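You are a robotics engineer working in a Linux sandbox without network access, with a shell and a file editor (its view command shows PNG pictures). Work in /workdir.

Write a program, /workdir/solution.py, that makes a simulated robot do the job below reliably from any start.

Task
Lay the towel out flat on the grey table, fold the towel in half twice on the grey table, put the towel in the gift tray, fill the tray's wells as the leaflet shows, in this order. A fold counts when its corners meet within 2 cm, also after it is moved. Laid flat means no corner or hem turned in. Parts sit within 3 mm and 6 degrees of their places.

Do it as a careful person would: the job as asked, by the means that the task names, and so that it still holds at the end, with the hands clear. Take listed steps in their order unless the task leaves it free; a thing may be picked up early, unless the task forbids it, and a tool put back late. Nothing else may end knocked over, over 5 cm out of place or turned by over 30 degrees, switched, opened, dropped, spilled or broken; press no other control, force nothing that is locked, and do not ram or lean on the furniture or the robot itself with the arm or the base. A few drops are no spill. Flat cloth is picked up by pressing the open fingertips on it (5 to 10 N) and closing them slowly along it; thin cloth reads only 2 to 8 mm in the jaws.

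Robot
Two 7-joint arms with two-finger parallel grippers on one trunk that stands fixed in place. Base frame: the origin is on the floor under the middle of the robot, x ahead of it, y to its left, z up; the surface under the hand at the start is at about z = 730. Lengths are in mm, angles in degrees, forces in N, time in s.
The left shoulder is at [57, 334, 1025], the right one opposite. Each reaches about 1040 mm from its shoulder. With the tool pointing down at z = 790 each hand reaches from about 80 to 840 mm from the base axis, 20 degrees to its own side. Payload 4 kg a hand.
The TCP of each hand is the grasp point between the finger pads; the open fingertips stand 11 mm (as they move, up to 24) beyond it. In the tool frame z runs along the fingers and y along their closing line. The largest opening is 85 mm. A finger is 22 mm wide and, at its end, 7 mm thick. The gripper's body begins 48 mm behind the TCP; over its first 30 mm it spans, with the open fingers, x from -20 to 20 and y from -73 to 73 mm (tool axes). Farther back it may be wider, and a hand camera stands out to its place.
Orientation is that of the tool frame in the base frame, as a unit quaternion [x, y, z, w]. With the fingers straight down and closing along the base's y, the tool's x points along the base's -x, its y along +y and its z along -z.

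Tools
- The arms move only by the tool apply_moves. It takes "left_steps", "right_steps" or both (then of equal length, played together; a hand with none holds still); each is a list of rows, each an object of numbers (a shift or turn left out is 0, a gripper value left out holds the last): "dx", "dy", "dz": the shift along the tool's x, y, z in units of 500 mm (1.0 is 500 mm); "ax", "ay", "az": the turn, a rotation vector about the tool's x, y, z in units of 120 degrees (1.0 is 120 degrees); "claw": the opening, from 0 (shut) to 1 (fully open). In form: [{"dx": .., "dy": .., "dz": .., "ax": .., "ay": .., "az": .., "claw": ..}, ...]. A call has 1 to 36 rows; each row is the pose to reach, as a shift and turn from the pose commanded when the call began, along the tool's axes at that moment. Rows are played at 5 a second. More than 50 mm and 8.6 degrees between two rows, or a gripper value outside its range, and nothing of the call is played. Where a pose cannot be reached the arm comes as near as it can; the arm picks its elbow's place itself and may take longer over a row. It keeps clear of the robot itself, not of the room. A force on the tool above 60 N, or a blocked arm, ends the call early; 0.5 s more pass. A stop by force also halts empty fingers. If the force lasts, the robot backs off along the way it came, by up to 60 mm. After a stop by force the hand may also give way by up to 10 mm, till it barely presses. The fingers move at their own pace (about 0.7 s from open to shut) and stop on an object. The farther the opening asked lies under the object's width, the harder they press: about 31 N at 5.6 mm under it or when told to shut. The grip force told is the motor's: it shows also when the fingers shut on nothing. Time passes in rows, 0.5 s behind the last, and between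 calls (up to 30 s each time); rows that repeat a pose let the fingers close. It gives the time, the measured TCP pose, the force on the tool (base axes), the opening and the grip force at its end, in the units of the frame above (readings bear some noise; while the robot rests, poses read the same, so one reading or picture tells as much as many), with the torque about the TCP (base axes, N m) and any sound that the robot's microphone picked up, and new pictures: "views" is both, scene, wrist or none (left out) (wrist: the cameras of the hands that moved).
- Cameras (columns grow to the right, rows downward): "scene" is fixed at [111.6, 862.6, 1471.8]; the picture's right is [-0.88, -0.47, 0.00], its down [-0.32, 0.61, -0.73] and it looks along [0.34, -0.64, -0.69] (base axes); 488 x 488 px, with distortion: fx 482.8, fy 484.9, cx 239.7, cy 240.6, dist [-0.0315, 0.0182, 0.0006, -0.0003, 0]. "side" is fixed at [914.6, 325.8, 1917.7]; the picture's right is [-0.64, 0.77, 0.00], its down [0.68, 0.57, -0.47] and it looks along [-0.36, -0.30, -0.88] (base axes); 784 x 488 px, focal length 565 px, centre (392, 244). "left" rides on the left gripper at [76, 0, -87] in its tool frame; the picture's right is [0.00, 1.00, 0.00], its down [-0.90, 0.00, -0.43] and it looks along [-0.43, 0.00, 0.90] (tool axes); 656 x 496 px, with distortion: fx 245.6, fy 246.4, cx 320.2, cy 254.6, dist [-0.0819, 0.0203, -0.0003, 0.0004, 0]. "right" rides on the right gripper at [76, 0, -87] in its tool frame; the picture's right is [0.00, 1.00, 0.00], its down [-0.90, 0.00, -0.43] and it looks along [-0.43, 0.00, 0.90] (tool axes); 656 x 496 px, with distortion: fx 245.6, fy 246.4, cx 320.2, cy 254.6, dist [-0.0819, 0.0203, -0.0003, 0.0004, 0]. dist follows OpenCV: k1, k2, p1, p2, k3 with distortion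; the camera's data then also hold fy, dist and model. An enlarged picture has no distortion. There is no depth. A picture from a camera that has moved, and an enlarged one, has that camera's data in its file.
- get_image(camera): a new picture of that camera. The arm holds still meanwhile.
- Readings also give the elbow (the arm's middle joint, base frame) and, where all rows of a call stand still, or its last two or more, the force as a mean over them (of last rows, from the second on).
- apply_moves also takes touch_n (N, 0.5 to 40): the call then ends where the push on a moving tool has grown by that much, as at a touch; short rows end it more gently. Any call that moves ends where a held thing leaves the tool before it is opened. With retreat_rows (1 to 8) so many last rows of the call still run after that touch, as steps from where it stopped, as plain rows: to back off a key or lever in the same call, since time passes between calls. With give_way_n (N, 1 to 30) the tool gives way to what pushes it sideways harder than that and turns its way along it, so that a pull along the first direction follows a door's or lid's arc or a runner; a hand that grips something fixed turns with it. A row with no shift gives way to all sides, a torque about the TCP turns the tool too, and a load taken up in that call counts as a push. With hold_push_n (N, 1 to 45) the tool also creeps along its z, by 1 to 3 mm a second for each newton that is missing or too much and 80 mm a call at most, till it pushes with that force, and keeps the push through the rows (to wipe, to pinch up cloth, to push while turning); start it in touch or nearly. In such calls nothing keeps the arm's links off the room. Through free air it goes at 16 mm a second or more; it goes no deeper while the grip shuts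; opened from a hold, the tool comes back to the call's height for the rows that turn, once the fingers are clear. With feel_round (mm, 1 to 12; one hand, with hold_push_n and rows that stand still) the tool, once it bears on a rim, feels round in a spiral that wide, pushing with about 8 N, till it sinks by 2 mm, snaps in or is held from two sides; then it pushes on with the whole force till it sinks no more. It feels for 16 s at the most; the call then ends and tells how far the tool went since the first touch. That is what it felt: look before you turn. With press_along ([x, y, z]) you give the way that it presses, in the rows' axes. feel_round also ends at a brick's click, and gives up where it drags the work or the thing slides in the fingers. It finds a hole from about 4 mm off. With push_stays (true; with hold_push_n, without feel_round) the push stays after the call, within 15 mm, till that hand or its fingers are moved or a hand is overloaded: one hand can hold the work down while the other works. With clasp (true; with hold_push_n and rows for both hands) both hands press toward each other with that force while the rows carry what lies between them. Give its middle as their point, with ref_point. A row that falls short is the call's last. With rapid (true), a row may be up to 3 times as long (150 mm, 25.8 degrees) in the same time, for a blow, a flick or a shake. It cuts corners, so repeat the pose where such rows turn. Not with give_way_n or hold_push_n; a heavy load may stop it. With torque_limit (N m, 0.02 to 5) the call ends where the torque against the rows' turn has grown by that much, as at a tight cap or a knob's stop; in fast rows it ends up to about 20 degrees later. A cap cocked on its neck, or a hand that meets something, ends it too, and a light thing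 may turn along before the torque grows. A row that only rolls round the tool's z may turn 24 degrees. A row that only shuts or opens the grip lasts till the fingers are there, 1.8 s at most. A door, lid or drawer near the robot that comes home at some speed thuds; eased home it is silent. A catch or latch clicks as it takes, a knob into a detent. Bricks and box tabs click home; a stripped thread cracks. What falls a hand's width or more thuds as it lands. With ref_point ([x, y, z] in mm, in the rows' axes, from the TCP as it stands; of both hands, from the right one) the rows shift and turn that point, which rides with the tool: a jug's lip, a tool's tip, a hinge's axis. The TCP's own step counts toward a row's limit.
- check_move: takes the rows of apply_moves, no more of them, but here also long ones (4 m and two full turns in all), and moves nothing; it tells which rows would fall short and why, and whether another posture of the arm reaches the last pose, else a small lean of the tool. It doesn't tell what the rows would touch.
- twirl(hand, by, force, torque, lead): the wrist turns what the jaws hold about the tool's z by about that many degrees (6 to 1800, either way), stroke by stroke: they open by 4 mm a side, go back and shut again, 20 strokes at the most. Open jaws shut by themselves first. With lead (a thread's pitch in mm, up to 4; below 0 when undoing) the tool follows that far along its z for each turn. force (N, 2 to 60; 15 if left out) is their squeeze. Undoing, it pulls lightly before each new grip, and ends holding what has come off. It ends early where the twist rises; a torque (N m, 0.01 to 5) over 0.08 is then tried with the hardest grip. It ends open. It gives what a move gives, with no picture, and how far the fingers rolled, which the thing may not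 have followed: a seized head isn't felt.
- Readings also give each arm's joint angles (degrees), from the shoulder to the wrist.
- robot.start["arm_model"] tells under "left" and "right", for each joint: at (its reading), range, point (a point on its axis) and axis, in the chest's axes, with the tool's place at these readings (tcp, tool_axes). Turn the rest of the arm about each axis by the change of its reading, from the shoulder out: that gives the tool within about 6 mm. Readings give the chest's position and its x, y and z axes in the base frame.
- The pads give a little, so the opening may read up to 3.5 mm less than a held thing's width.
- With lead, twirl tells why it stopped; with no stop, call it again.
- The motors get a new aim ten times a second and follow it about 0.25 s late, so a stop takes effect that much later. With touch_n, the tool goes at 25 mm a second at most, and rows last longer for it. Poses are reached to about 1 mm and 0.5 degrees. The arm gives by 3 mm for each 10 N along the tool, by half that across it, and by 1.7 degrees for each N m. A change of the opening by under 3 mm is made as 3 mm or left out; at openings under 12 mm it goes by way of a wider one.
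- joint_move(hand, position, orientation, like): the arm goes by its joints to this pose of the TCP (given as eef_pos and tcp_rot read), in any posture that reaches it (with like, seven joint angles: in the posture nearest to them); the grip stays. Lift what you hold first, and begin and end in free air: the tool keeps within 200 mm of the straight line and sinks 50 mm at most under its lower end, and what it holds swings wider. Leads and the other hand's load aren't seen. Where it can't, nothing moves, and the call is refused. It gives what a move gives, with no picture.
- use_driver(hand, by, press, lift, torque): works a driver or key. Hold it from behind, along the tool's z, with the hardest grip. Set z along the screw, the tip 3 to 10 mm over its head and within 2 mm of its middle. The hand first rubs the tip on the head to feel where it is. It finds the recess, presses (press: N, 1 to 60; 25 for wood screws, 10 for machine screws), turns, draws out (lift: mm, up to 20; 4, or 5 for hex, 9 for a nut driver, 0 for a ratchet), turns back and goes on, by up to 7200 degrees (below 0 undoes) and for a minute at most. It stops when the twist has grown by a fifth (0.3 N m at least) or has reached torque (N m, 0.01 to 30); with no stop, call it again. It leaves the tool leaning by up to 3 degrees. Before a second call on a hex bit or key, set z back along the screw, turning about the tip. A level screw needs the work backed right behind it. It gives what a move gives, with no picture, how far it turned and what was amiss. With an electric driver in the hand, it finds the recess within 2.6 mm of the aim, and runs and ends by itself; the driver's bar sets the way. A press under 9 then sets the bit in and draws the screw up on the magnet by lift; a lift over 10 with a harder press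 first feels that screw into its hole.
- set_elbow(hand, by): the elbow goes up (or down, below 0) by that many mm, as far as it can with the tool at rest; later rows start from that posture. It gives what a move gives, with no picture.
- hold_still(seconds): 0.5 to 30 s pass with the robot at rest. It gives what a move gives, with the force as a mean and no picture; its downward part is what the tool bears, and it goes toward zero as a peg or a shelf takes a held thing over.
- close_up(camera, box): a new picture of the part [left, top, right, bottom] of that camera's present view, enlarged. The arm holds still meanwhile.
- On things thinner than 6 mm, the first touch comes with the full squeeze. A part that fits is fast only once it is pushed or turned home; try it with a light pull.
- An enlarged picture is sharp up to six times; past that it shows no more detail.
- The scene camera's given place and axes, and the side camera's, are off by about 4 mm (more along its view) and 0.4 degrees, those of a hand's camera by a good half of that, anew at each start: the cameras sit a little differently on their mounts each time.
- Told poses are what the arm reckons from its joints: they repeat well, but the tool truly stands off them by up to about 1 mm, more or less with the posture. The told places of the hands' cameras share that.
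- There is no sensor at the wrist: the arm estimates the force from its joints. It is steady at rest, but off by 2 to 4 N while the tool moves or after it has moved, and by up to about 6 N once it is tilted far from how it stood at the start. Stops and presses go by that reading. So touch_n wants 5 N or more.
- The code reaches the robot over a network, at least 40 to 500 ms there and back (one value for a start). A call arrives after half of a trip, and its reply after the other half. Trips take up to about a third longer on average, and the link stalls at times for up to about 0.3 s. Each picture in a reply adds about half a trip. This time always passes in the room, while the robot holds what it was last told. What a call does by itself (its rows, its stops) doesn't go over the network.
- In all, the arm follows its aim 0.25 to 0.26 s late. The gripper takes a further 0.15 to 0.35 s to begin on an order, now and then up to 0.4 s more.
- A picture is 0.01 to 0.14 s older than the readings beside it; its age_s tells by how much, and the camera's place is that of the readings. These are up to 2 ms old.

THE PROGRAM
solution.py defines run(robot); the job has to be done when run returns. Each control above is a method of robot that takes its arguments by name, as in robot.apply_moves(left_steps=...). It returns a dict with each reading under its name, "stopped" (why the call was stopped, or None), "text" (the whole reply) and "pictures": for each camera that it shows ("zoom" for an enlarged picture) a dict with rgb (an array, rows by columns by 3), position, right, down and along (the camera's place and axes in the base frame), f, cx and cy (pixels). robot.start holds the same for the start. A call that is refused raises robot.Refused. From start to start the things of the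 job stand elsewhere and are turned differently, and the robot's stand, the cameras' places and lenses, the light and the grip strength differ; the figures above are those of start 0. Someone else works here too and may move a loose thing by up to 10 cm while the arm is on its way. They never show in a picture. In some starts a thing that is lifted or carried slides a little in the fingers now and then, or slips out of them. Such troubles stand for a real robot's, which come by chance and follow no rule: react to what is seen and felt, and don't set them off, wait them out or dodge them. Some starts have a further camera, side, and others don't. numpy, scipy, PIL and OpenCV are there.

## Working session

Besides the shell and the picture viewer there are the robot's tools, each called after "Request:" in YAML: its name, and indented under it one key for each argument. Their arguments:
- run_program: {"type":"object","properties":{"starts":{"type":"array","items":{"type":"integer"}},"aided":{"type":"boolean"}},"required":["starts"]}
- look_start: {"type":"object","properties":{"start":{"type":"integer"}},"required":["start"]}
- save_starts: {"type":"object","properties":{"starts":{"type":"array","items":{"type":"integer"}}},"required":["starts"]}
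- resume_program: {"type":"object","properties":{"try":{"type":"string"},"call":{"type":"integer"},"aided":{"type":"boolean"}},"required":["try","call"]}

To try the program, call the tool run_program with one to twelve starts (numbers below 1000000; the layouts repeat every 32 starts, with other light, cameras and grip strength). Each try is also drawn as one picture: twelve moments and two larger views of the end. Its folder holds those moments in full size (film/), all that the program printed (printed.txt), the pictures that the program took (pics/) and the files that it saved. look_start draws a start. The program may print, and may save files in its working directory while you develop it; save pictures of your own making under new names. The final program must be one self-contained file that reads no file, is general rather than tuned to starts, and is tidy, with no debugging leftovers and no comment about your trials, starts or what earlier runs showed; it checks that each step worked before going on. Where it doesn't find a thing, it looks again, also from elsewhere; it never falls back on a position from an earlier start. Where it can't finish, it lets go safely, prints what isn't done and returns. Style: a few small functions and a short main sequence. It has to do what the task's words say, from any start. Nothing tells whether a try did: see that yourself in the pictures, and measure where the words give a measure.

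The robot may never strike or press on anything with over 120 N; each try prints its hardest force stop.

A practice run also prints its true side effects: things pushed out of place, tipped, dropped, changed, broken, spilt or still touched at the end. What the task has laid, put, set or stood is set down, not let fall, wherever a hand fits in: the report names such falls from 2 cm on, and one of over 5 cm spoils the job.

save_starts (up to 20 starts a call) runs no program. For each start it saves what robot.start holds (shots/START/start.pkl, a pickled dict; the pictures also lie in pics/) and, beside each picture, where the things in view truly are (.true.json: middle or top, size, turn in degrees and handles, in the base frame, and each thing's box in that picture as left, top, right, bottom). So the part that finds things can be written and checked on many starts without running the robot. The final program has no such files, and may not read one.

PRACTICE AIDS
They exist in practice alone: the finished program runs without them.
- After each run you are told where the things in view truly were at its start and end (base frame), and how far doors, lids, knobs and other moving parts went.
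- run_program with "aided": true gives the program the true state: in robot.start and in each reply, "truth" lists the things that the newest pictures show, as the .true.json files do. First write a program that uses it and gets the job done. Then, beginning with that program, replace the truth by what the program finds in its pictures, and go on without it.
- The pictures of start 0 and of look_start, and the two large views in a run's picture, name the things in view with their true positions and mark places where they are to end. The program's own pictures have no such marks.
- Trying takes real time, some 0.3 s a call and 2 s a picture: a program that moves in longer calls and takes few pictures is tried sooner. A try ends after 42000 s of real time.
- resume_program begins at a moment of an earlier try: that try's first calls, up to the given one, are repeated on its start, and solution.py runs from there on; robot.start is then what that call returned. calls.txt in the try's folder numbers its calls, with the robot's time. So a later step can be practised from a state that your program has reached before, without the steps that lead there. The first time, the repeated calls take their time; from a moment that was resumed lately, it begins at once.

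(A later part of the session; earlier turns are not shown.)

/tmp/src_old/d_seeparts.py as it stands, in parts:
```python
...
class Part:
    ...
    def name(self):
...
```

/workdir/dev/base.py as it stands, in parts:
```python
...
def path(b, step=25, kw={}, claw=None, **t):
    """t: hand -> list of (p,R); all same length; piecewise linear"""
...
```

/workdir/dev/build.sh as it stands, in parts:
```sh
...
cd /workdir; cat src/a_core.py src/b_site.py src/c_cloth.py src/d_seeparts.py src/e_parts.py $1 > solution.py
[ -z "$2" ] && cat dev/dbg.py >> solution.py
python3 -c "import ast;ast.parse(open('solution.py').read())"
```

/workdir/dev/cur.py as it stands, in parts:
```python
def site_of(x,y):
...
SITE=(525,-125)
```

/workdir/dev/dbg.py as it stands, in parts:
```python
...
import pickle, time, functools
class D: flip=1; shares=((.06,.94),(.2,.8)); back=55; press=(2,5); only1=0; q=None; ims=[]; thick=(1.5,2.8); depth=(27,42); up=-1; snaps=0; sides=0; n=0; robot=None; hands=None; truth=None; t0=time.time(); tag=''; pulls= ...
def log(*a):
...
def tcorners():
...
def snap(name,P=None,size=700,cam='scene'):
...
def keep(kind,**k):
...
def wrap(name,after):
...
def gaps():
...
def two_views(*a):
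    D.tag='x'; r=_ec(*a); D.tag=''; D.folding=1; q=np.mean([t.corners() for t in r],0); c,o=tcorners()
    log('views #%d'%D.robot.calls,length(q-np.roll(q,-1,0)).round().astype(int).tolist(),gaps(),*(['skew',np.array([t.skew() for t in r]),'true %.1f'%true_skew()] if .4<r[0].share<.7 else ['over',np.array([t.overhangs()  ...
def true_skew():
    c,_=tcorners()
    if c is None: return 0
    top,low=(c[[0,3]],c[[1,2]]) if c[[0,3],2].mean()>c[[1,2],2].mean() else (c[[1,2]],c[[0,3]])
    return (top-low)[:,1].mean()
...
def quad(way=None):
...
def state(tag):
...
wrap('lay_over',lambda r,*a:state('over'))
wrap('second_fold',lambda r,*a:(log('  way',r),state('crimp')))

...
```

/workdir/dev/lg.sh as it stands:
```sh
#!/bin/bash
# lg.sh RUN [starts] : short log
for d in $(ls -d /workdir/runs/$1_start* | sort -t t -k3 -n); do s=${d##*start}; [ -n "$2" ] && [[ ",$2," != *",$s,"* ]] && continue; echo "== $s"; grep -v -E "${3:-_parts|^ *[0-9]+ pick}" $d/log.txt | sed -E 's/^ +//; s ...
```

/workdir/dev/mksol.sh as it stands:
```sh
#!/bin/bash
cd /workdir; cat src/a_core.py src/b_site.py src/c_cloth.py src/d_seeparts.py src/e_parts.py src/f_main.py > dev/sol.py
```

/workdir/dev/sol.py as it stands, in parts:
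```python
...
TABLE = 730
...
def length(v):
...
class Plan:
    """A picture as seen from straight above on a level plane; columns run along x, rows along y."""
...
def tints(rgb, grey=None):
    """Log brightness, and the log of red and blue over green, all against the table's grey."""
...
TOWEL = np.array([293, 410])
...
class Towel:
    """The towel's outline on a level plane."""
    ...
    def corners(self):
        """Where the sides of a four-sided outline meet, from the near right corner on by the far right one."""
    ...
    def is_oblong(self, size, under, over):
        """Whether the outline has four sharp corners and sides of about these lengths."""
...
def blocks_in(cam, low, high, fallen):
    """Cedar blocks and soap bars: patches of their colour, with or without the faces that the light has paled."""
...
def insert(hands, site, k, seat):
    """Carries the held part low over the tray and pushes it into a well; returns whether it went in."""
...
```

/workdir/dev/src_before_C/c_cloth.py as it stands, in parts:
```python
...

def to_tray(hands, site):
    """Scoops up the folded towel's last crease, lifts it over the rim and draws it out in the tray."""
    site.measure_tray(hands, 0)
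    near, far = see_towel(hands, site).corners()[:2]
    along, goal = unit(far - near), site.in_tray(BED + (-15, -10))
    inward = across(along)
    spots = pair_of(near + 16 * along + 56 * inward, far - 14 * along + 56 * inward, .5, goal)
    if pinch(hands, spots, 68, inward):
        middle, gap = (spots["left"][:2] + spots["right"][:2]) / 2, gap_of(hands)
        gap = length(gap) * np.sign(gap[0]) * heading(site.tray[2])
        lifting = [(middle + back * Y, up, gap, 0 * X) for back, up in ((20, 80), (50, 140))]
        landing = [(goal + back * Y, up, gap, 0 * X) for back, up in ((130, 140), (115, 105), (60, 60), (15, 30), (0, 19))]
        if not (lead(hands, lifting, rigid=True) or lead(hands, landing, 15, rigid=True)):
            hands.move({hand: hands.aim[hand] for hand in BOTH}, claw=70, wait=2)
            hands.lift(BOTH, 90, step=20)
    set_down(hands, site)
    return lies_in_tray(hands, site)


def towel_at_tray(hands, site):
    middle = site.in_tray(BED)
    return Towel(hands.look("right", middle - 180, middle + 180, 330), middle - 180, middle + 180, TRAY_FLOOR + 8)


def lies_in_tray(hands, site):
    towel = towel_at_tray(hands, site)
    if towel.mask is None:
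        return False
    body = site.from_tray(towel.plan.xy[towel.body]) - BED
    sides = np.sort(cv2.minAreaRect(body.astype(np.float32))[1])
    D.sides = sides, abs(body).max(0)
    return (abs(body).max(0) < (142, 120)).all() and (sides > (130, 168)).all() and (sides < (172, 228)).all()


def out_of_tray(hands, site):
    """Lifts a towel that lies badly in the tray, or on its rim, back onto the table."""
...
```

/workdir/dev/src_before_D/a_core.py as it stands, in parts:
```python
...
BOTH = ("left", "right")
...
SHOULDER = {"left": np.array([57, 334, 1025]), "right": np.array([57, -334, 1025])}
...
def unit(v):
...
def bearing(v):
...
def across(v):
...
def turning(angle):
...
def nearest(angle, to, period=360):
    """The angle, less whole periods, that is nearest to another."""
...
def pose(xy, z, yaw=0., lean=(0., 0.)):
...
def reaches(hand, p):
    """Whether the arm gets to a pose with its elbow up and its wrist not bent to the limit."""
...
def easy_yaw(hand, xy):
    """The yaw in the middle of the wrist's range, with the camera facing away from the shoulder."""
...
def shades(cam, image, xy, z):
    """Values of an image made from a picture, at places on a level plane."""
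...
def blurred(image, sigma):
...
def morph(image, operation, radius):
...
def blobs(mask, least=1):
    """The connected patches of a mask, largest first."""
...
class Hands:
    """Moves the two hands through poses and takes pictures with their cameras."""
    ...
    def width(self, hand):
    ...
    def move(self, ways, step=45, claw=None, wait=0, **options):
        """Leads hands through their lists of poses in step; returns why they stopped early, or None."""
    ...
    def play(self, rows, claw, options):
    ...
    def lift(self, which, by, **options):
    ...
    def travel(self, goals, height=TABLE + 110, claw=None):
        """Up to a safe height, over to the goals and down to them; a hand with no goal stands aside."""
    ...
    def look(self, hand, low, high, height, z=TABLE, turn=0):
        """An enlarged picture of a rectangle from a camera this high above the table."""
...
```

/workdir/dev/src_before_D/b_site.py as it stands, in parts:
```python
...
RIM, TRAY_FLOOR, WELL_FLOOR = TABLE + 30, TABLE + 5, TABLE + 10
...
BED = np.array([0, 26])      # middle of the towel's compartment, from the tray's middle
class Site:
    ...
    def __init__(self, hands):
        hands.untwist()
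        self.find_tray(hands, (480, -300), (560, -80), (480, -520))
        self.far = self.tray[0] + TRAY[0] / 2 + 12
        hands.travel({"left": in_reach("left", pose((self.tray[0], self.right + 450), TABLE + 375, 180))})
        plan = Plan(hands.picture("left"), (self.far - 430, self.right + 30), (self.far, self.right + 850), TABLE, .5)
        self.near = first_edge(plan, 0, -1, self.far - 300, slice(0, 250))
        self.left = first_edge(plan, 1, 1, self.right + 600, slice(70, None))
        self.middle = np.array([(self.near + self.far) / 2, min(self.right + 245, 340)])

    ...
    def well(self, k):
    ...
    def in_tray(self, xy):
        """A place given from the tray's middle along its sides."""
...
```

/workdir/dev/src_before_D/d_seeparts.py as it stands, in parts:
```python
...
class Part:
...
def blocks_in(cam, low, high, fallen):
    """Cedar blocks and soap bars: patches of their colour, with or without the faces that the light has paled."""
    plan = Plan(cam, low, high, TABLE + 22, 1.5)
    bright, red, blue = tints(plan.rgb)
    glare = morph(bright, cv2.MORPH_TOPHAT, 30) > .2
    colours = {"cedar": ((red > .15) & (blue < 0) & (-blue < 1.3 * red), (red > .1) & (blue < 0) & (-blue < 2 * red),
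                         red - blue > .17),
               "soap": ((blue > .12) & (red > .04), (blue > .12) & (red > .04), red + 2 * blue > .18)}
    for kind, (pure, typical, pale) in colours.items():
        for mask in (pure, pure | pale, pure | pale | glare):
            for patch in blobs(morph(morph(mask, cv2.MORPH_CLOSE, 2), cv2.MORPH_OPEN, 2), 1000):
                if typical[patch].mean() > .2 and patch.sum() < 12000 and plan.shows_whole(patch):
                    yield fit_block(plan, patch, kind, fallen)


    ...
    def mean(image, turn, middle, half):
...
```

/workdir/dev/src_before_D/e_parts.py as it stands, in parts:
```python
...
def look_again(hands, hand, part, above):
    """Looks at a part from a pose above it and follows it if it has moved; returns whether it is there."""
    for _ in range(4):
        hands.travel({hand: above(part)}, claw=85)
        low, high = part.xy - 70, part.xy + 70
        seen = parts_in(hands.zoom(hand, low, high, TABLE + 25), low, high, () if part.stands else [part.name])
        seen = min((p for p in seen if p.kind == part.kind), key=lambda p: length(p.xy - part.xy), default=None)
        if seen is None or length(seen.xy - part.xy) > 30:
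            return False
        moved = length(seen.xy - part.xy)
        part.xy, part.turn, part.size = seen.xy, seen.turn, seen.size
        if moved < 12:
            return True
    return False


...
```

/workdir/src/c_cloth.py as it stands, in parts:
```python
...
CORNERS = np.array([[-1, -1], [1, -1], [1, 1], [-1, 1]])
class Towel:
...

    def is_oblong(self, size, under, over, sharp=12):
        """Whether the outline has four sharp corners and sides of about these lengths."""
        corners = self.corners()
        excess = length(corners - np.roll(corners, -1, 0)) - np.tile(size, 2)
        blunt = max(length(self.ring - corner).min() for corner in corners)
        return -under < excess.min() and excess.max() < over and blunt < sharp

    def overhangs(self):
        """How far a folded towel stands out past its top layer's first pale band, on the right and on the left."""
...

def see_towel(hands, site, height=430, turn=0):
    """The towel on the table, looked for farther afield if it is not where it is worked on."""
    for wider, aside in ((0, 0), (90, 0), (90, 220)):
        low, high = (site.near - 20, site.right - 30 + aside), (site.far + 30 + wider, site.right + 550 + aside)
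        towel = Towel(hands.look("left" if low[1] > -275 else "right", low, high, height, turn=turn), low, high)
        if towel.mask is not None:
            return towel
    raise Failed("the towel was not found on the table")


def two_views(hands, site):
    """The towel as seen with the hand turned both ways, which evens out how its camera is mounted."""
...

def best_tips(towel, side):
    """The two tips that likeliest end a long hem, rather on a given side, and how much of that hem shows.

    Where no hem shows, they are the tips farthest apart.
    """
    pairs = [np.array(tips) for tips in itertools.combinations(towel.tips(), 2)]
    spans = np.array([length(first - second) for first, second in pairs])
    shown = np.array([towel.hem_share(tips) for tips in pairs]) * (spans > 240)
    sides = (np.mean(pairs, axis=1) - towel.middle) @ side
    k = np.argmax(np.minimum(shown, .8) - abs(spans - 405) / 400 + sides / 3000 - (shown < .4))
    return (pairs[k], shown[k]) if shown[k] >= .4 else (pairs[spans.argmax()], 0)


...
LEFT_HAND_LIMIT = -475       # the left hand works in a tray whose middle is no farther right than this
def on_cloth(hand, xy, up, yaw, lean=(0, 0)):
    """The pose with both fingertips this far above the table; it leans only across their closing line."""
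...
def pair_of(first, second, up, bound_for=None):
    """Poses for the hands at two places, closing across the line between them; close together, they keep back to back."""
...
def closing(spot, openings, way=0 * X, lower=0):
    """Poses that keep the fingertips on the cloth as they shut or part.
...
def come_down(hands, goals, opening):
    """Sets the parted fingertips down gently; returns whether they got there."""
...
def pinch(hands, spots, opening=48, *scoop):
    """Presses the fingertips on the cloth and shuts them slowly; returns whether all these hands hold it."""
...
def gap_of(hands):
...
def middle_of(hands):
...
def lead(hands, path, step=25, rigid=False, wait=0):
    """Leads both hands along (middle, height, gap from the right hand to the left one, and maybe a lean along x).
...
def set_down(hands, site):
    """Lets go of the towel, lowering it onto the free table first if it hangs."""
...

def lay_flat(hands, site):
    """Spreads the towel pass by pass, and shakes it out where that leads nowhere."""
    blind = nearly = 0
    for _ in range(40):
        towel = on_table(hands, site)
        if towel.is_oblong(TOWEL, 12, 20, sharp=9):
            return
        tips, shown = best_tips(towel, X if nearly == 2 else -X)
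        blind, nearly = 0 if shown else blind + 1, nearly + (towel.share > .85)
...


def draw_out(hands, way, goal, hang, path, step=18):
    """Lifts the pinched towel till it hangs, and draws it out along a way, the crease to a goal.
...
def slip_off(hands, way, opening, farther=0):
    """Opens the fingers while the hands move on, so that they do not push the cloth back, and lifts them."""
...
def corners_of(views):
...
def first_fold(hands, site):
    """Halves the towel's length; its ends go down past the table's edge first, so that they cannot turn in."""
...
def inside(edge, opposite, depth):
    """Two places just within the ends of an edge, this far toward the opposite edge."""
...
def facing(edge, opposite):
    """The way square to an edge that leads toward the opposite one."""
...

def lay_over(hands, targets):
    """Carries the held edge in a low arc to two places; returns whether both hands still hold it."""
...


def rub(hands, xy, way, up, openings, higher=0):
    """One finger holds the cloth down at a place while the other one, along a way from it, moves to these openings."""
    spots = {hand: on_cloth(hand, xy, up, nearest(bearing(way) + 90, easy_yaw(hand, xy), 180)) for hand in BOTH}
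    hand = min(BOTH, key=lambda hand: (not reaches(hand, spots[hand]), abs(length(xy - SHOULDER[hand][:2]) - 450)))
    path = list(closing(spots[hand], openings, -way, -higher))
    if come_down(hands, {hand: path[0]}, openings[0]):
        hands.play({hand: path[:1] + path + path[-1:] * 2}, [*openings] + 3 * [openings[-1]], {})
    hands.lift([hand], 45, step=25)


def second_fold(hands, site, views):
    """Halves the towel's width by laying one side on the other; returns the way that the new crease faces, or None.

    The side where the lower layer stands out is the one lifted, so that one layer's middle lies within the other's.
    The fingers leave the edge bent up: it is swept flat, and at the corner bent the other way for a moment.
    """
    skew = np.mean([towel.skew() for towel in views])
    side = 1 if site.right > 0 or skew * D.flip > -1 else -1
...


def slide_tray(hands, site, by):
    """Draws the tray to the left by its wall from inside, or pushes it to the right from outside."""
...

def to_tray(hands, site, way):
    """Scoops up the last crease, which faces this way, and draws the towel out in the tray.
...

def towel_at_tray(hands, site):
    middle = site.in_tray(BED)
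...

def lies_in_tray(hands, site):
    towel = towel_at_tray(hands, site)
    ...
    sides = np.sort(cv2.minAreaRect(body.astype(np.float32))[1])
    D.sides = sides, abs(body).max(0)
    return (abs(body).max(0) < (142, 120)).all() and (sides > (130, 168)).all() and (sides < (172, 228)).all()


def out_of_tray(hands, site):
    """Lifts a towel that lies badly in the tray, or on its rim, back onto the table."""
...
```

View /workdir/dev/m.jpg

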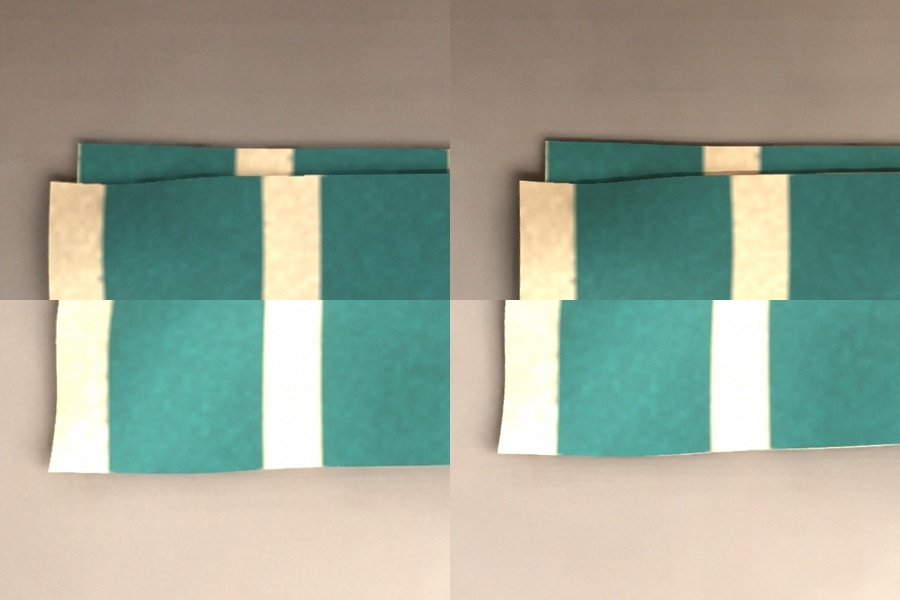

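```bash
cd /workdir; dev/mksol.sh; cat > dev/sk.py <<'E'
import sys,glob,pickle; sys.path.insert(0,'dev')
from sol import *
rows=[]
for s in (55,33,44,43,40):
    found=[]
    for f in sorted(glob.glob('runs/118_start%d/*_towel.pkl'%s)):
        d=pickle.load(open(f,'rb')); t=[t for t in d['truth'] or [] if t['name']=='towel']
        if t and .45<t[0]['lies_open']<.56 and len(d['args'])==2 and not glob.glob(f[:-4]+'.jpg'): found.append((f,d,t[0]))
    ims=[]
    for f,d,t in found[-2:]:
        T=Towel(d['cam'],*d['args']); q=T.corners(); print(f,T.overhangs(),np.round(t['own_corners']).astype(int).tolist())
        for c in q[[0,3]]: ims.append(Plan(d['cam'],c-(12,22),c+(63,22),TABLE+2,3).rgb[:132,:225,::-1])
    rows.append(np.hstack(ims))
cv2.imwrite('dev/m.jpg',np.vstack(rows))
E
python3 dev/sk.py
```

```text
runs/118_start55/s42_towel.pkl [5.  7.5] [[323, 53, 732], [322, 50, 731], [323, -245, 731], [321, -238, 733]]
runs/118_start55/s43_towel.pkl [5. 5.] [[323, 53, 732], [322, 50, 731], [323, -245, 731], [321, -238, 733]]
runs/118_start33/s18_towel.pkl [5.5 1. ] [[380, 135, 734], [384, 136, 731], [383, -159, 731], [380, -160, 735]]
runs/118_start33/s19_towel.pkl [0. 1.] [[380, 135, 734], [384, 136, 731], [383, -159, 731], [380, -160, 735]]
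runs/118_start44/s19_towel.pkl [1.  0.5] [[292, 62, 731], [297, 14, 733], [277, -237, 732], [280, -233, 731]]
runs/118_start44/s20_towel.pkl [2.5 0.5] [[292, 62, 731], [297, 14, 733], [277, -237, 732], [280, -233, 731]]
runs/118_start43/s21_towel.pkl [-0.5 15. ] [[323, 166, 737], [325, 169, 731], [326, 465, 732], [339, 447, 733]]
runs/118_start43/s22_towel.pkl [-2.  16.5] [[323, 166, 737], [325, 169, 731], [326, 465, 732], [339, 447, 733]]
runs/118_start40/s15_towel.pkl [9.  0.5] [[323, -214, 731], [323, -202, 733], [320, 92, 732], [324, 80, 731]]
runs/118_start40/s16_towel.pkl [6.  0.5] [[323, -214, 731], [323, -202, 733], [320, 92, 732], [324, 80, 731]]
```

View /workdir/dev/m.jpg

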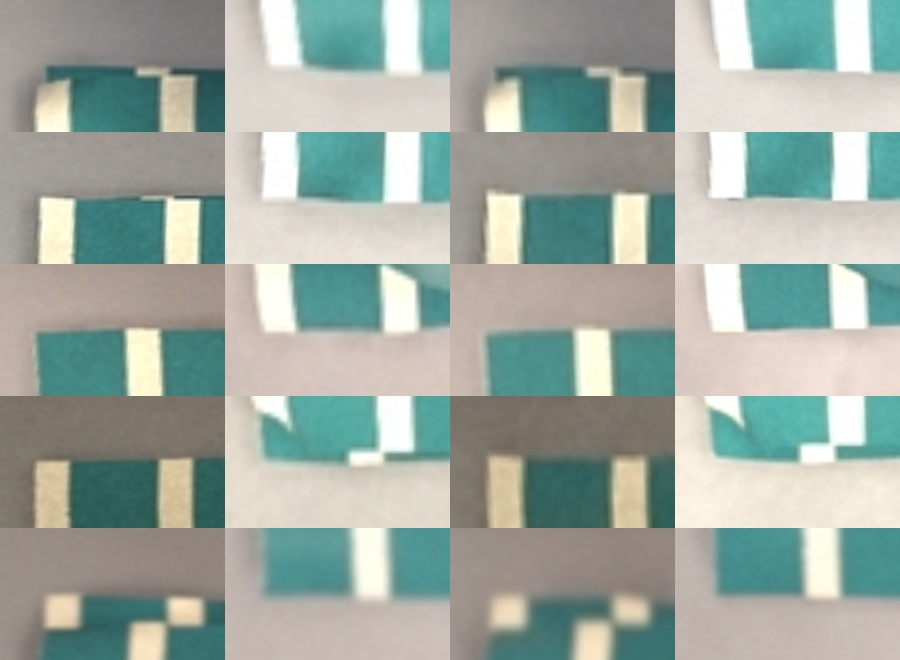

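```bash
cd /workdir; cut -c1-200 runs/118_start35/log.txt | head -40; cat runs/118_start35/printed.txt | tail -3; dev/lg.sh 118 41,57 "_parts|survey" | cut -c1-110 | grep -v -E "stretch" | awk '{printf "%s | ", $0} /share|s[0-9]+ /{ }' | sed -E 's/ \| [0-9]+ (hem|pinch|to edge|trail|draw_in|shake_out)/ \1/g; s/ \| /\n/g' | cut -c1-200
```

```text
    8 site [576.0, -274.0, 0.0] 1.48 387.0 729.0 -131.0 567.0
   10 s01_parts spool(434,371)[te 1] spool(622,384)[ye 2] cedar(486,316)[ce 1] cedar(553,425)[ce 0] soap(624,476)[so 1] 
   13 s02_parts spool(789,292)[cr 2] 
   23 s05_parts spool(622,383)[ye 1] spool(435,370)[te 1] cedar(486,314)[ce 1] cedar(554,423)[ce 2] 
   26 s06_parts spool(789,291)[cr 1] 
   26 survey yellow:0.0 teal:0.1 cream:0.1 cedar:0.3 cedar:0.4 soap:0.4
   29 s07_parts spool(624,385)[ye 2] 
   42 s08_parts spool(434,371)[te 1] 
   56 s09_parts spool(789,292)[cr 2] 
   69 s10_parts cedar(486,316)[ce 1] 
   85 s12_parts spool(556,517)[cr 1] spool(705,458)[ye 2] spool(438,459)[te 1] cedar(553,424)[ce 1] cedar(482,517)[ce 2] soap(623,475)[so 2] 
   89 s13_parts spool(709,459)[ye 3] 
   89 survey cream:0.0 yellow:0.0 teal:0.0 cedar:0.4 cedar:0.5 soap:0.5
   94 s15_parts spool(556,518)[cr 1] spool(705,458)[ye 2] spool(438,459)[te 1] cedar(553,424)[ce 0] cedar(483,517)[ce 1] soap(624,475)[so 1] 
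   98 s16_parts spool(709,459)[ye 2] 
   98 survey cream:0.0 yellow:0.0 teal:0.1 cedar:0.4 cedar:0.4 soap:0.5
  103 s18_parts spool(556,518)[cr 1] spool(705,458)[ye 2] spool(438,459)[te 2] cedar(553,425)[ce 0] cedar(482,517)[ce 2] soap(624,475)[so 2] 
  107 s19_parts spool(709,459)[ye 3] 
  107 survey yellow:0.0 cream:0.0 teal:0.1 cedar:0.4 cedar:0.5 soap:0.5
  112 s21_parts spool(556,518)[cr 1] spool(438,459)[te 1] spool(705,458)[ye 2] cedar(553,425)[ce 0] cedar(482,517)[ce 1] soap(624,475)[so 2] 
  116 s22_parts spool(709,459)[ye 3] 
  116 survey cream:0.0 teal:0.0 yellow:0.1 cedar:0.4 cedar:0.5 soap:0.5
  121 s24_parts spool(556,517)[cr 1] spool(705,458)[ye 2] spool(438,458)[te 1] cedar(553,424)[ce 1] cedar(482,517)[ce 2] soap(623,475)[so 2] 
  124 s25_parts spool(709,459)[ye 3] 
  124 survey cream:0.0 yellow:0.1 teal:0.1 cedar:0.4 cedar:0.4 soap:0.5
  130 s27_parts spool(438,459)[te 1] spool(556,517)[cr 1] spool(705,458)[ye 2] cedar(553,424)[ce 0] cedar(482,517)[ce 2] soap(624,475)[so 2] 
  133 s28_parts spool(709,459)[ye 3] 
  133 survey yellow:0.0 teal:0.1 cream:0.1 cedar:0.3 cedar:0.4 soap:0.5
  139 s30_parts spool(556,517)[cr 1] spool(438,458)[te 2] spool(705,458)[ye 2] cedar(553,424)[ce 0] cedar(483,517)[ce 2] soap(624,475)[so 2] 
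  142 s31_parts spool(709,459)[ye 2] 
  142 survey cream:0.0 yellow:0.0 teal:0.1 cedar:0.4 cedar:0.5 soap:0.5
  146 s32_parts cedar(554,426)[ce 2] 
  157 END real 132
Not done: making room, folding and packing the towel (no room could be made for the towel).
== 41
8 site [382.0,-426.0,0.0] 1.50 185.0 535.0 -283.0 421.0
13 untwist left [8,0,-14,107,0,72,-22] [0,3,-5,90,0,85,-4]
86 s11 0.20 [126,175,169,273] blunt 48 open 0.20  hem 0.00 span 227 pinch l(389,55) w 4.7 r(474,-94) w 4.4
124 s12 0.33 [180,260,106,234] blunt 8 open 0.33  hem 0.65 span 306 pinch l(525,89) w 3.9 r(357,-127) w 2.9
162 s13 0.75 [252,399,196,405] blunt 13 open 0.75  hem 0.70 span 415 pinch l(346,174) w 2.3 r(284,-204) lean 2 w 8.8
173 STOP row 3 (right hand): the held thing left the tool at [346.2,174.7,842.9] [284.5,-203.8,843.3] trail left
196 s14 0.43 [315,363,121,183] blunt 50 open 0.42  hem 0.50 span 245 pinch l(291,-60) w 2.9 r(482,9) w 3.9
221 SHORT l [488,62,733,-90,0,0] at [453,77,758,-90] r [488,-138,733,-270,0,0] at [468,-151,746,-270] row 25 ( trail left
248 s15 0.43 [28,481,147,387] blunt 21 open 0.42  hem 0.57 span 425 pinch l(419,189) w 5.7 r(358,-196) w 3.1
282 s16 0.52 [554,504,117,432] blunt 318 open 0.51  hem 0.70 span 398 pinch l(390,133) w 7.5 r(493,-186) w 3.6
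318 untwist left [-124,-48,-125,97,-43,58,104] [-4,4,-10,90,0,85,-5]
321 s17 0.66 [170,420,216,381] blunt 10 open 0.65  hem 0.68 span 362 pinch l(312,141) w 4.7 r(350,-190) w 2.3 to edge
350 s18 0.76 [217,413,221,402] blunt 2 open 0.78  draw_in
361 s19 1.01 [295,411,293,412] blunt 10 open 0.98  hem 0.75 span 399 pinch l(252,134) w 2.3 r(250,-243) lean 15 w 2.9 to edge
388 s20 0.80 [226,415,238,408] blunt 2 open 0.81  draw_in
400 s21 1.02 [294,417,293,413] blunt 8 open 0.99 
409 views #196 [292,415,295,412] open 0.99  pinch l(232,-51) w 8.1 r(497,-55) w 2.3
427 END real 1011
== 57
9 site [476.0,-376.0,0.0] 1.55 291.0 629.0 -233.0 473.0
120 s12 0.20 [147,142,126,292] blunt 28 open 0.21  hem 0.00 span 251 pinch l(459,117) w 10.0 r(536,-69) w 3.2
180 s13 0.58 [243,527,309,0] blunt 87 open 0.57  hem 0.70 span 379 pinch l(604,230) w 3.2 r(428,-50) w 11.2 to edge
211 s14 0.56 [235,288,168,363] blunt 5 open 0.59  draw_in
225 s15 0.88 [295,241,271,408] blunt 135 open 0.85  hem 0.80 span 413 pinch l(366,230) w 3.6 r(345,-146) w 3.6 to edge
256 s16 0.81 [245,407,207,412] blunt 3 open 0.82  draw_in
271 s17 1.00 [297,404,279,416] blunt 4 open 0.98  hem 0.78 span 425 pinch l(401,222) w 4.0 r(343,-158) w 2.8 to edge
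304 s18 0.71 [238,409,184,377] blunt 2 open 0.75  draw_in
318 s19 0.98 [295,403,263,410] blunt 3 open 0.96  hem 0.72 span 402 pinch l(553,234) w 2.8 r(577,-143) w 2.4
349 s20 0.93 [285,387,284,418] blunt 9 open 0.91  hem 0.70 span 416 pinch l(377,204) w 10.8 r(376,-182) w 4.0 to edge
381 s21 0.84 [253,415,229,411] blunt 1 open 0.85  draw_in
396 s22 1.03 [296,414,308,416] blunt 13 open 1.00  hem 0.70 span 417 pinch l(325,203) w 0.0 pinch l(325,203) w 0.0 pinch l(325,203) w 0.0 pinch l(325,203) w 0.0 pinch l(325,203) w 2.4 trail left shake
470 s23 0.52 [293,162,219,420] blunt 94 open 0.51  hem 0.00 span 402 pinch l(490,196) w 4.4 r(467,-154) w 10.4
512 s24 0.40 [263,444,71,158] blunt 51 open 0.40  hem 0.00 span 444 pinch l(575,219) w 4.8 r(576,-133) w 4.0
549 s25 0.38 [266,443,89,151] blunt 47 open 0.37  hem 0.00 span 440 pinch l(508,136) w 0.0 pinch l(508,136) w 0.0 pinch l(508,136) w 0.0 pinch l(508,136) w 2.4 trail left shake_out
613 s26 0.41 [245,141,151,424] blunt 75 open 0.40  hem 0.75 span 267 pinch l(367,147) w 4.4 r(542,-3) w 4.0
639 STOP row 2 (right hand): the held thing left the tool at [459.5,169.6,1103.7] [460.2,-145.1,1103.8] trail left
661 s27 0.40 [162,161,233,393] blunt 71 open 0.38  draw_in
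677 s28 0.38 [151,251,130,385] blunt 21 open 0.38  hem 0.60 span 348 pinch l(490,164) w 4.0 r(581,-120) w 3.2
716 s29 0.79 [275,335,162,385] blunt 8 open 0.77  hem 0.72 span 406 pinch l(426,220) w 7.2 r(381,-142) w 4.0 to edge
748 s30 0.82 [230,410,241,405] blunt 7 open 0.83  draw_in
763 s31 1.02 [293,411,306,412] blunt 9 open 0.99  hem 0.78 span 402 pinch l(346,199) w 4.0 r(346,-179) w 2.8 to edge
796 s32 0.79 [219,413,239,404] blunt 5 open 0.80  draw_in
809 s33 1.02 [293,413,294,415] blunt 9 open 0.98  hem 0.72 span 398 pinch l(345,188) w 4.0 r(345,-188) w 2.8 to edge
841 s34 0.85 [251,416,241,411] blunt 11 open 0.84  draw_in
854 s35 1.02 [295,415,297,415] blunt 9 open 0.99  hem 0.72 span 409 pinch l(578,197) w 2.8 r(578,-188) w 2.8
885 END real 1684
```

```bash
cd /workdir; cat > dev/sk2.py <<'E'
import sys,glob,pickle; sys.path.insert(0,'dev')
from sol import *
rows=[]
for r,n in (('118_start57',22),('118_start57',31),('118_start57',33),('118_start57',35),('118_start41',19),('118_start41',21)):
    d=pickle.load(open('runs/%s/s%02d_towel.pkl'%(r,n),'rb')); t=[t for t in d['truth'] if t['name']=='towel'][0]
    T=Towel(d['cam'],*d['args']); q=T.corners(); c=np.array(t['own_corners']); ims=[]
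    for p in q:
        k=length(c[:,:2]-p).argmin(); im=Plan(d['cam'],p-50,p+50,TABLE+2,1.5).rgb[:150,:150,::-1].copy(); cv2.circle(im,tuple(int(v) for v in (c[k,:2]-p+50)*1.5),3,(0,0,255),-1); cv2.putText(im,'%d z%d'%(n,c[k,2]-730),(2,12),0,.4,(0,0,255)); ims.append(im)
    rows.append(np.vstack(ims))
ims=[]
for n in (11,14):
    d=pickle.load(open('runs/118_start35/s%02d_parts.pkl'%n,'rb')); ims.append(cv2.resize(d['cam']['rgb'][...,::-1],(400,300)))
cv2.imwrite('dev/m.jpg',np.hstack(rows+[np.vstack(ims)]))
E
python3 dev/sk2.py
```

```text
(no output)
```

View /workdir/dev/m.jpg

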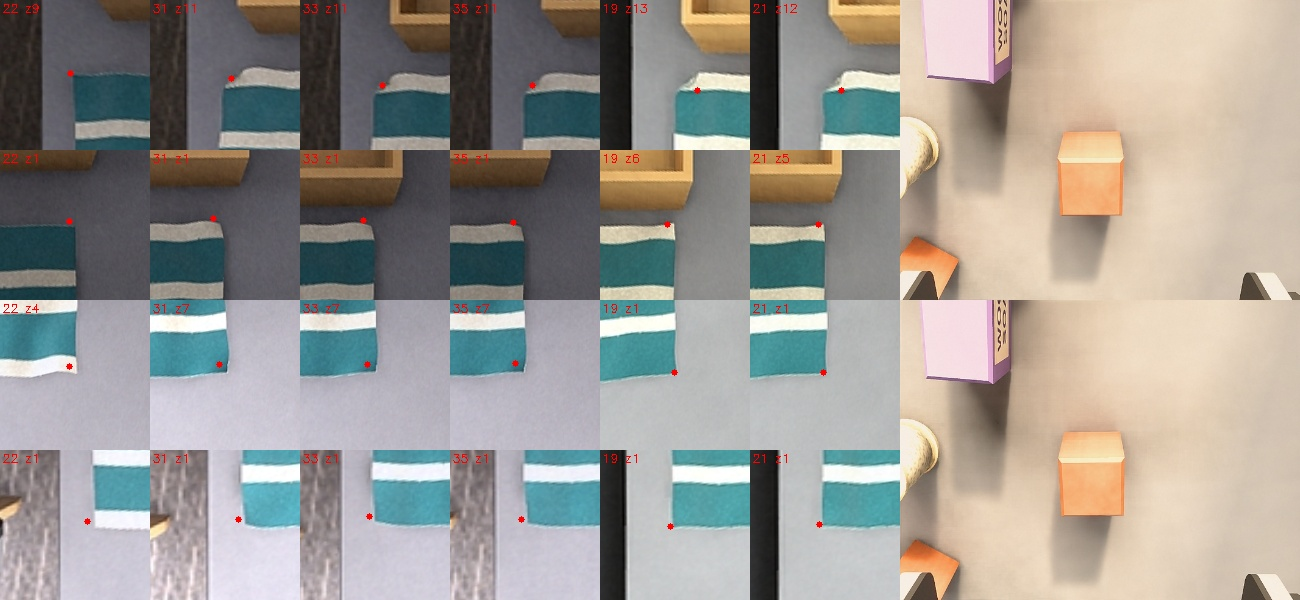

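```bash
cd /workdir; cat > dev/sk3.py <<'E'
import sys,glob,pickle; sys.path.insert(0,'dev')
from sol import *
for n in (11,14,32):
    d=pickle.load(open('runs/118_start35/s%02d_parts.pkl'%n,'rb')); low,high=d['args']
    print(n,[(p.kind,p.xy.round(),round(p.doubt,2),p.size) for p in blocks_in(d['cam'],low,high,d['fallen'])])
    plan=Plan(d['cam'],low,high,TABLE+22,1.5); m=tints(plan.rgb)
    if n==11:
        ims=[plan.rgb[...,::-1]]+[cv2.cvtColor((x*255).astype(np.uint8),cv2.COLOR_GRAY2BGR) for x in ((m[1] > .15) & (m[2] < 0) & (-m[2] < 1.3 * m[1]),m[1]-m[2]>.17)]
        print(m[:,105,70:140:5].round(2)); cv2.imwrite('dev/m.jpg',np.hstack(ims))
out=[]
for f in sorted(glob.glob('runs/118_start*/*_towel.pkl')):
    d=pickle.load(open(f,'rb')); t=[t for t in d['truth'] or [] if t['name']=='towel']
    if not t or t[0]['lies_open']<.96: continue
    T=Towel(d['cam'],*d['args']); q=T.corners(); c=np.array(t[0]['own_corners'])
    out.append('%s:%s '%(f[14:16]+f[17:20],'F' if T.is_oblong(TOWEL,12,20,9) else '-')+' '.join('%d/%d'%(length(T.ring-p).min(),c[length(c[:,:2]-p).argmin(),2]-730) for p in q))
print(' | '.join(out))
E
python3 dev/sk3.py
```

```text
11 [('cedar', array([548., 426.]), np.float64(2.87), (28, 28, 44)), ('cedar', array([549., 426.]), np.float64(2.72), (28, 28, 44)), ('cedar', array([555., 430.]), np.float64(4.05), (28, 28, 44))]
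[[-0.2  -0.11 -0.13 -0.13 -0.12 -0.09 -0.06 -0.07 -0.04  0.11  0.07  0.04
  -0.02 -0.19]
 [ 0.22  0.2   0.22  0.22  0.22  0.18  0.15  0.16  0.14 -0.02  0.02  0.06
   0.11  0.13]
 [-0.22 -0.24 -0.26 -0.25 -0.25 -0.23 -0.21 -0.22 -0.2  -0.09 -0.13 -0.15
  -0.19 -0.07]]
14 [('cedar', array([548., 426.]), np.float64(2.85), (28, 28, 44)), ('cedar', array([549., 426.]), np.float64(2.67), (28, 28, 44)), ('cedar', array([555., 430.]), np.float64(4.09), (28, 28, 44))]
32 [('cedar', array([549., 427.]), np.float64(2.8), (28, 28, 44)), ('cedar', array([555., 427.]), np.float64(0.29), (28, 28, 44)), ('cedar', array([555., 430.]), np.float64(4.02), (28, 28, 44))]
33s15:F 4/2 0/4 1/3 0/3 | 33s16:F 4/2 0/4 1/3 2/3 | 33s17:F 5/2 0/4 2/3 1/3 | 34s11:F 1/3 3/1 0/3 1/1 | 34s12:F 1/3 3/1 0/3 1/1 | 34s13:F 1/3 4/1 0/3 1/1 | 36s09:F 0/7 1/1 7/1 0/5 | 36s10:F 1/7 1/1 7/1 0/5 | 36s11:F 1/7 2/1 6/1 0/5 | 40s10:- 2/1 2/1 0/3 5/7 | 40s12:F 2/1 2/1 1/3 0/1 | 40s13:F 2/1 2/1 1/3 0/1 | 40s14:F 2/1 3/1 1/3 0/1 | 41s19:- 10/13 0/6 2/1 0/1 | 41s21:F 8/12 1/5 2/1 1/1 | 41s22:F 8/12 1/5 2/1 1/1 | 41s23:F 8/12 0/5 1/1 1/1 | 43s16:- 1/5 5/1 11/1 1/7 | 43s18:F 1/5 5/1 5/1 6/6 | 43s19:F 2/5 5/1 5/1 7/6 | 43s20:- 2/5 4/1 10/1 2/6 | 44s16:F 3/1 1/1 4/1 2/1 | 44s17:F 2/1 1/1 4/1 3/1 | 44s18:F 3/1 2/1 3/1 3/1 | 45s17:F 0/3 3/1 2/1 2/1 | 45s18:F 0/3 2/1 2/1 2/1 | 45s19:F 1/3 3/1 2/1 2/1 | 49s16:F 3/1 2/1 3/3 2/1 | 49s17:F 1/1 2/1 3/3 2/1 | 49s18:F 1/1 2/1 2/3 1/1 | 55s39:F 3/1 2/1 1/4 0/1 | 55s40:F 4/1 1/1 2/4 0/1 | 55s41:F 4/1 2/1 2/4 0/1 | 57s17:- 0/9 4/1 3/6 3/1 | 57s19:- 0/9 3/1 2/5 2/6 | 57s22:- 0/9 2/1 2/4 13/1 | 57s31:- 5/11 3/1 3/7 9/1 | 57s33:- 9/11 3/1 3/7 3/1 | 57s35:- 9/11 3/1 4/7 3/1
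```

View /workdir/dev/m.jpg

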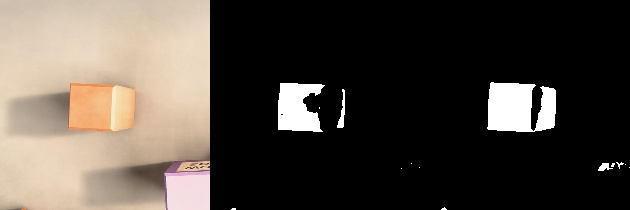

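```bash
cd /workdir; cp -r src dev/src_before_E; python3 - <<'E'
import re
p='src/c_cloth.py'; s=open(p).read()
def rep(a,b):
    global s
    assert s.count(a)==1,(s.count(a),a); s=s.replace(a,b)
def cut(a,b,new):
    global s
    i=s.index(a); j=s.index(b,i); s=s[:i]+new+s[j:]
cut('    def is_oblong(','def see_towel','''    def blunt(self):
        """How far the outline stays from each corner."""
        return np.array([length(self.ring - corner).min() for corner in self.corners()])

    def is_oblong(self, size, under, over, sharp=12):
        """Whether the outline has four sharp corners and sides of about these lengths."""
        corners = self.corners()
        excess = length(corners - np.roll(corners, -1, 0)) - np.tile(size, 2)
        return -under < excess.min() and excess.max() < over and self.blunt().max() < sharp


''')
rep('''        towel = Towel(hands.look("left" if low[1] > -275 else "right", low, high, height, turn=turn), low, high)''',
    '''        towel = Towel(hands.look("left" if low[1] > -275 else "right", low, high, height, turn=turn), low, high)''')
rep('''def best_tips(towel, side):''','''def sides_at(corners, k):
    """The ways from a near corner along the hem and along the side edge."""
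    return unit(corners[3 - k] - corners[k]), unit(corners[k ^ 1] - corners[k])


def shortfall(hands, corners, k, z=TABLE + 3):
    """How far within the side edge a folded towel's top layer ends near a corner: at the hem, and a stripe farther on.

    On a whole layer the stripes run square to that edge; where the layer ends, they break off.
    """
    inward, along = sides_at(corners, k)
    middle = corners[k] + 25 * inward + 30 * along
    cam = hands.look("left" if middle[1] > -100 else "right", middle - 48, middle + 48, 290, z)
    u, v = np.meshgrid(np.arange(-10, 68, .5), np.arange(-12, 62, .5))
    red = tints(cam["rgb"], np.ones(cam["rgb"].shape[:2], bool))[1]
    red = shades(cam, red, corners[k] + np.outer(v, inward) + np.outer(u, along), z).reshape(u.shape)
    teal = morph(red < np.percentile(red[(v > 15) & (u > 5)], (25, 92)).mean(), cv2.MORPH_OPEN, 1)
    side = np.percentile(np.where(teal, v, v.max()).min(0)[u[0] > 12], 20)
    dv, du = np.gradient(blurred(teal, 2))
    broken = (abs(dv) > .16) & (abs(dv) > .8 * abs(du))
    D.teal = cam, teal, broken
    return np.array([v[broken & part].max(initial=side) - side for part in (u < 22, u > 26)])


def best_tips(towel, side):''')
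rep('''def lay_flat(hands, site):''','''def rub(hands, xy, way, up, openings, higher=0):
    """One finger holds the cloth down at a place while the other one, along a way from it, moves to these openings."""
    spots = {hand: on_cloth(hand, xy, up, nearest(bearing(way) + 90, easy_yaw(hand, xy), 180)) for hand in BOTH}
    hand = min(BOTH, key=lambda hand: (not reaches(hand, spots[hand]), abs(length(xy - SHOULDER[hand][:2]) - 450)))
    path = list(closing(spots[hand], openings, -way, -higher))
    if come_down(hands, {hand: path[0]}, openings[0]):
        hands.play({hand: path[:1] + path + path[-1:] * 2}, [*openings] + 3 * [openings[-1]], {})
    hands.lift([hand], 45, step=25)


def smooth_corner(hands, corners, k, up):
    """Sweeps a corner flat that stands up."""
    way = -unit(sum(sides_at(corners, k)))
    rub(hands, corners[k] - 52 * way, way, up, range(4, 60, 5), .7)


def lay_flat(hands, site):''')
i=s.index('def rub(',s.index('def lay_over')); j=s.index('def second_fold'); s=s[:i]+s[j:]
rep('''        if towel.is_oblong(TOWEL, 12, 20, sharp=9):
            return
''','''        if towel.is_oblong(TOWEL, 12, 20, sharp=25) and towel.blunt().max() > 6:
            for k in np.flatnonzero(towel.blunt() > 6):
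                smooth_corner(hands, towel.corners(), k, -.5)
            towel = see_towel(hands, site)
        if towel.is_oblong(TOWEL, 12, 20, sharp=11):
            return
''')
cut('def second_fold','def slide_tray','''def square_up(hands, site):
    """Slides the top layer of the once folded towel till its sides meet the lower one's; returns the corners, or None.

    One finger stops the lower layer's edge while the other one draws the top layer toward it.
    """
    smoothed = set()
    for tries_left in (4, 3, 2, 1, 0):
        views = two_views(hands, site)
        if not views[0].is_oblong(TOWEL[::-1] / (2, 1), 9, 22):
            return None
        corners = corners_of(views)
        at_hem, (right, left) = np.transpose([shortfall(hands, corners, k) for k in (0, 3)])
        curled = {k for k, more in zip((0, 3), at_hem - (right, left)) if more > 6} - smoothed
        if not tries_left or not curled and right < 4.5 and left < max(2, right + 1):
            return corners if at_hem.max() < 12 else None
        for k in curled:
            smooth_corner(hands, corners, k, .5)
            smoothed.add(k)
        if not curled:
            k, short, stop = (0, right, 2.5) if right > left else (3, left, -1.5)
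            inward, along = sides_at(corners, k)
            first = min(1.25 * short, 14) + 14 - stop
            rub(hands, corners[k] + stop * inward + 13 * along, inward, -2.5, np.arange(first, 10.5 - stop, -3.2), 2.3)


def second_fold(hands, corners):
    """Halves the towel's width by scooping up its right side and laying it on the left one.

    The fingers leave the edge bent up: it is swept flat, and at the corner bent the other way for a moment.
    """
    edge, goal = corners[[0, 1]], corners[[3, 2]]
    way = -facing(goal, edge)
    if not pinch(hands, pair_of(*inside(edge, goal, 45), -1, goal.mean(0)), 58, facing(edge, goal), 2.8):
        return False
    if hands.width(min(BOTH, key=lambda hand: hands.aim[hand][0])) > 8.5:
        return False
    if not lay_over(hands, inside(goal, edge, 48)):
        return False
    slip_off(hands, way, 44, 24); state('off')
    for xy in inside(goal, edge, 55)[::-1]:
        rub(hands, xy, way, 3.5, range(4, 75, 5), 1.5)
    state('swept')
    rub(hands, inside(goal, edge, 49)[0], way, 1, (40, 35, 30, 25, 25, 25, 30, 35, 40))
    return True


def is_packet(hands, towel, z):
    """Whether the towel is a quarter of its size, with its top layer's corner on the others."""
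    return towel.is_oblong(TOWEL[::-1] / 2, 14, 20) and shortfall(hands, towel.corners(), 3, z)[0] < 15


''')
cut('def to_tray','def towel_at_tray','''def to_tray(hands, site):
    """Scoops up the last crease and draws the towel over the wall into the tray.

    Its hems trail all the way, so that they can neither turn in nor shift against each other.
    """
    crease, hems = see_towel(hands, site).corners()[np.array([[0, 1], [3, 2]])]
    goal, way = site.in_tray(BED - (10, 42)), turning(site.tray[2]) @ -Y
    if pinch(hands, pair_of(*inside(crease, hems, 56), .5, goal), 68, facing(crease, hems), 3.5):
        start, gap = middle_of(hands), gap_of(hands)
        square = length(gap) * across(way) * np.sign(across(way) @ gap)
        path = [(start + 12 * way, 30, gap), (start + 40 * way, 62, gap)]
        path += [(goal - back * way, up, square) for back, up in ((170, 62), (110, 62), (50, 48), (20, 30), (0, 19))]
        if D.hang: draw_out(hands, way, goal, 165, ((180, 165), (180, 132), (100, 122), (70, 108), (45, 88), (25, 60), (8, 30), (0, 19)), 15)
        if D.hang or not lead(hands, path, 15, rigid=True):
            hands.move({hand: hands.aim[hand] for hand in BOTH}, claw=70, wait=2)
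            hands.lift(BOTH, 90, step=20)
    set_down(hands, site)


def fold_and_pack(hands, site):
    """Folds the flat towel twice and puts it in the tray; returns whether every step came out well."""
    corners = square_up(hands, site) if first_fold(hands, site) else None
    if corners is None or not second_fold(hands, corners) or not is_packet(hands, see_towel(hands, site), TABLE + 6):
        return False
    too_far = max(0, LEFT_HAND_LIMIT - site.tray[1])
    slide_tray(hands, site, too_far)
    to_tray(hands, site)
    slide_tray(hands, site, -too_far)
    if lies_in_tray(hands, site):
        return True
    out_of_tray(hands, site)
    return False


''')
rep('''    D.sides = sides, abs(body).max(0)
''','''    D.sides = sides, abs(body).max(0)
    shortfall(hands, cv2.boxPoints(cv2.minAreaRect(towel.plan.xy[towel.body].astype(np.float32)))[ordered(towel)], 3, TRAY_FLOOR + 6)
''')
rep('''def lies_in_tray(''','''def ordered(towel):
    box = cv2.boxPoints(cv2.minAreaRect(towel.plan.xy[towel.body].astype(np.float32)))
    return (box @ CORNERS.T).argmax(0)


def lies_in_tray(''')
open(p,'w').write(s)

p='src/b_site.py'; s=open(p).read()
rep('min(self.right + 245, 340)','np.clip(self.right + 245, -160, 340)')
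open(p,'w').write(s)

p='src/d_seeparts.py'; s=open(p).read()
rep('''        for mask in (pure, pure | pale, pure | pale | glare):
            for patch in blobs(morph(morph(mask, cv2.MORPH_CLOSE, 2), cv2.MORPH_OPEN, 2), 1000):''',
'''        for mask, bridge in ((pure, 2), (pure | pale, 2), (pure | pale, 7), (pure | pale | glare, 2)):
            for patch in blobs(morph(morph(mask, cv2.MORPH_CLOSE, bridge), cv2.MORPH_OPEN, 2), 1000):''')
open(p,'w').write(s)

p='src/e_parts.py'; s=open(p).read()
rep('''    for _ in range(4):
        hands.travel({hand: above(part)}, claw=85)''','''    other_views = [pose((0, 0), 60, 0), pose((0, 0), 20, 40)]
    view = 0
    for _ in range(6):
        hands.travel({hand: above(part) + view}, claw=85)''')
rep('''        if seen is None or length(seen.xy - part.xy) > 30:
            return False
''','''        if seen is None or length(seen.xy - part.xy) > 30:
            if not other_views:
                return False
            view = other_views.pop()
            continue
''')
open(p,'w').write(s)

p='dev/dbg.py'; s=open(p).read()
rep("class D: flip=1;","class D: hang=0; flip=1;")
cut("    log('views #%d'","def true_skew","""    log('views #%d'%D.robot.calls,length(q-np.roll(q,-1,0)).round().astype(int).tolist(),gaps(),'true %.1f'%true_skew() if .4<r[0].share<.7 else ''); return r
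def _short(r,h,q,k,*a):
    cam,teal,broken=D.teal; name=keep('short',cam=cam,q=q,k=k,a=a); im=np.dstack([teal*200]*3).astype(np.uint8); im[broken]=0,0,255
    z=(a or [733])[0]; inward,along=sides_at(q,k); u,v=np.meshgrid(np.arange(-10,68,.5),np.arange(-12,62,.5)); P=q[k]+np.outer(v,inward)+np.outer(u,along)
    rgb=np.dstack([shades(cam,cam['rgb'][...,c],P,z).reshape(u.shape) for c in(2,1,0)]); im=np.hstack([rgb,im]); cv2.putText(im,'%.1f %.1f'%tuple(r),(170,140),0,.5,(0,128,255),2); cv2.imwrite(name+'.png',im)
    c,_=tcorners(); t=''
    if c is not None:
        c=c[length(c[:,:2]-q[k])<70]; c=c[np.argsort(-c[:,2])]; t=' '.join('%d,%d,%d'%((p[:2]-q[k])@along,(p[:2]-q[k])@inward,p[2]-730) for p in c)
    log('  short',name[:3],k,r,'true',t)
wrap('shortfall',_short)
wrap('smooth_corner',lambda r,h,q,k,up:log('  smooth',k))
""")
rep("log('  way',r)","log('  fold2',r)")
open(p,'w').write(s)
E
cat > dev/s8.py <<'E'
def run(robot):
    h=Hands(robot); site=site_of(*SITE); D.folding=1; D.ims=[]; state('0')
    q=square_up(h,site); second_fold(h,q); log(is_packet(h,see_towel(h,site),TABLE+6),'#%d'%D.robot.calls)
    slide_tray(h,site,0); to_tray(h,site); slide_tray(h,site,0); lies_in_tray(h,site); log(quad()); snap('end',(*site.in_tray(BED),740),400)
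E
dev/mk.sh s8.py "SITE=(525,-125)"; dev/mksol.sh; python3 dev/sk3.py | head -1
```

```text
11 [('cedar', array([548., 426.]), np.float64(2.87), (28, 28, 44)), ('cedar', array([549., 426.]), np.float64(2.72), (28, 28, 44)), ('cedar', array([554., 426.]), np.float64(0.32), (28, 28, 44)), ('cedar', array([555., 430.]), np.float64(4.05), (28, 28, 44))]
```

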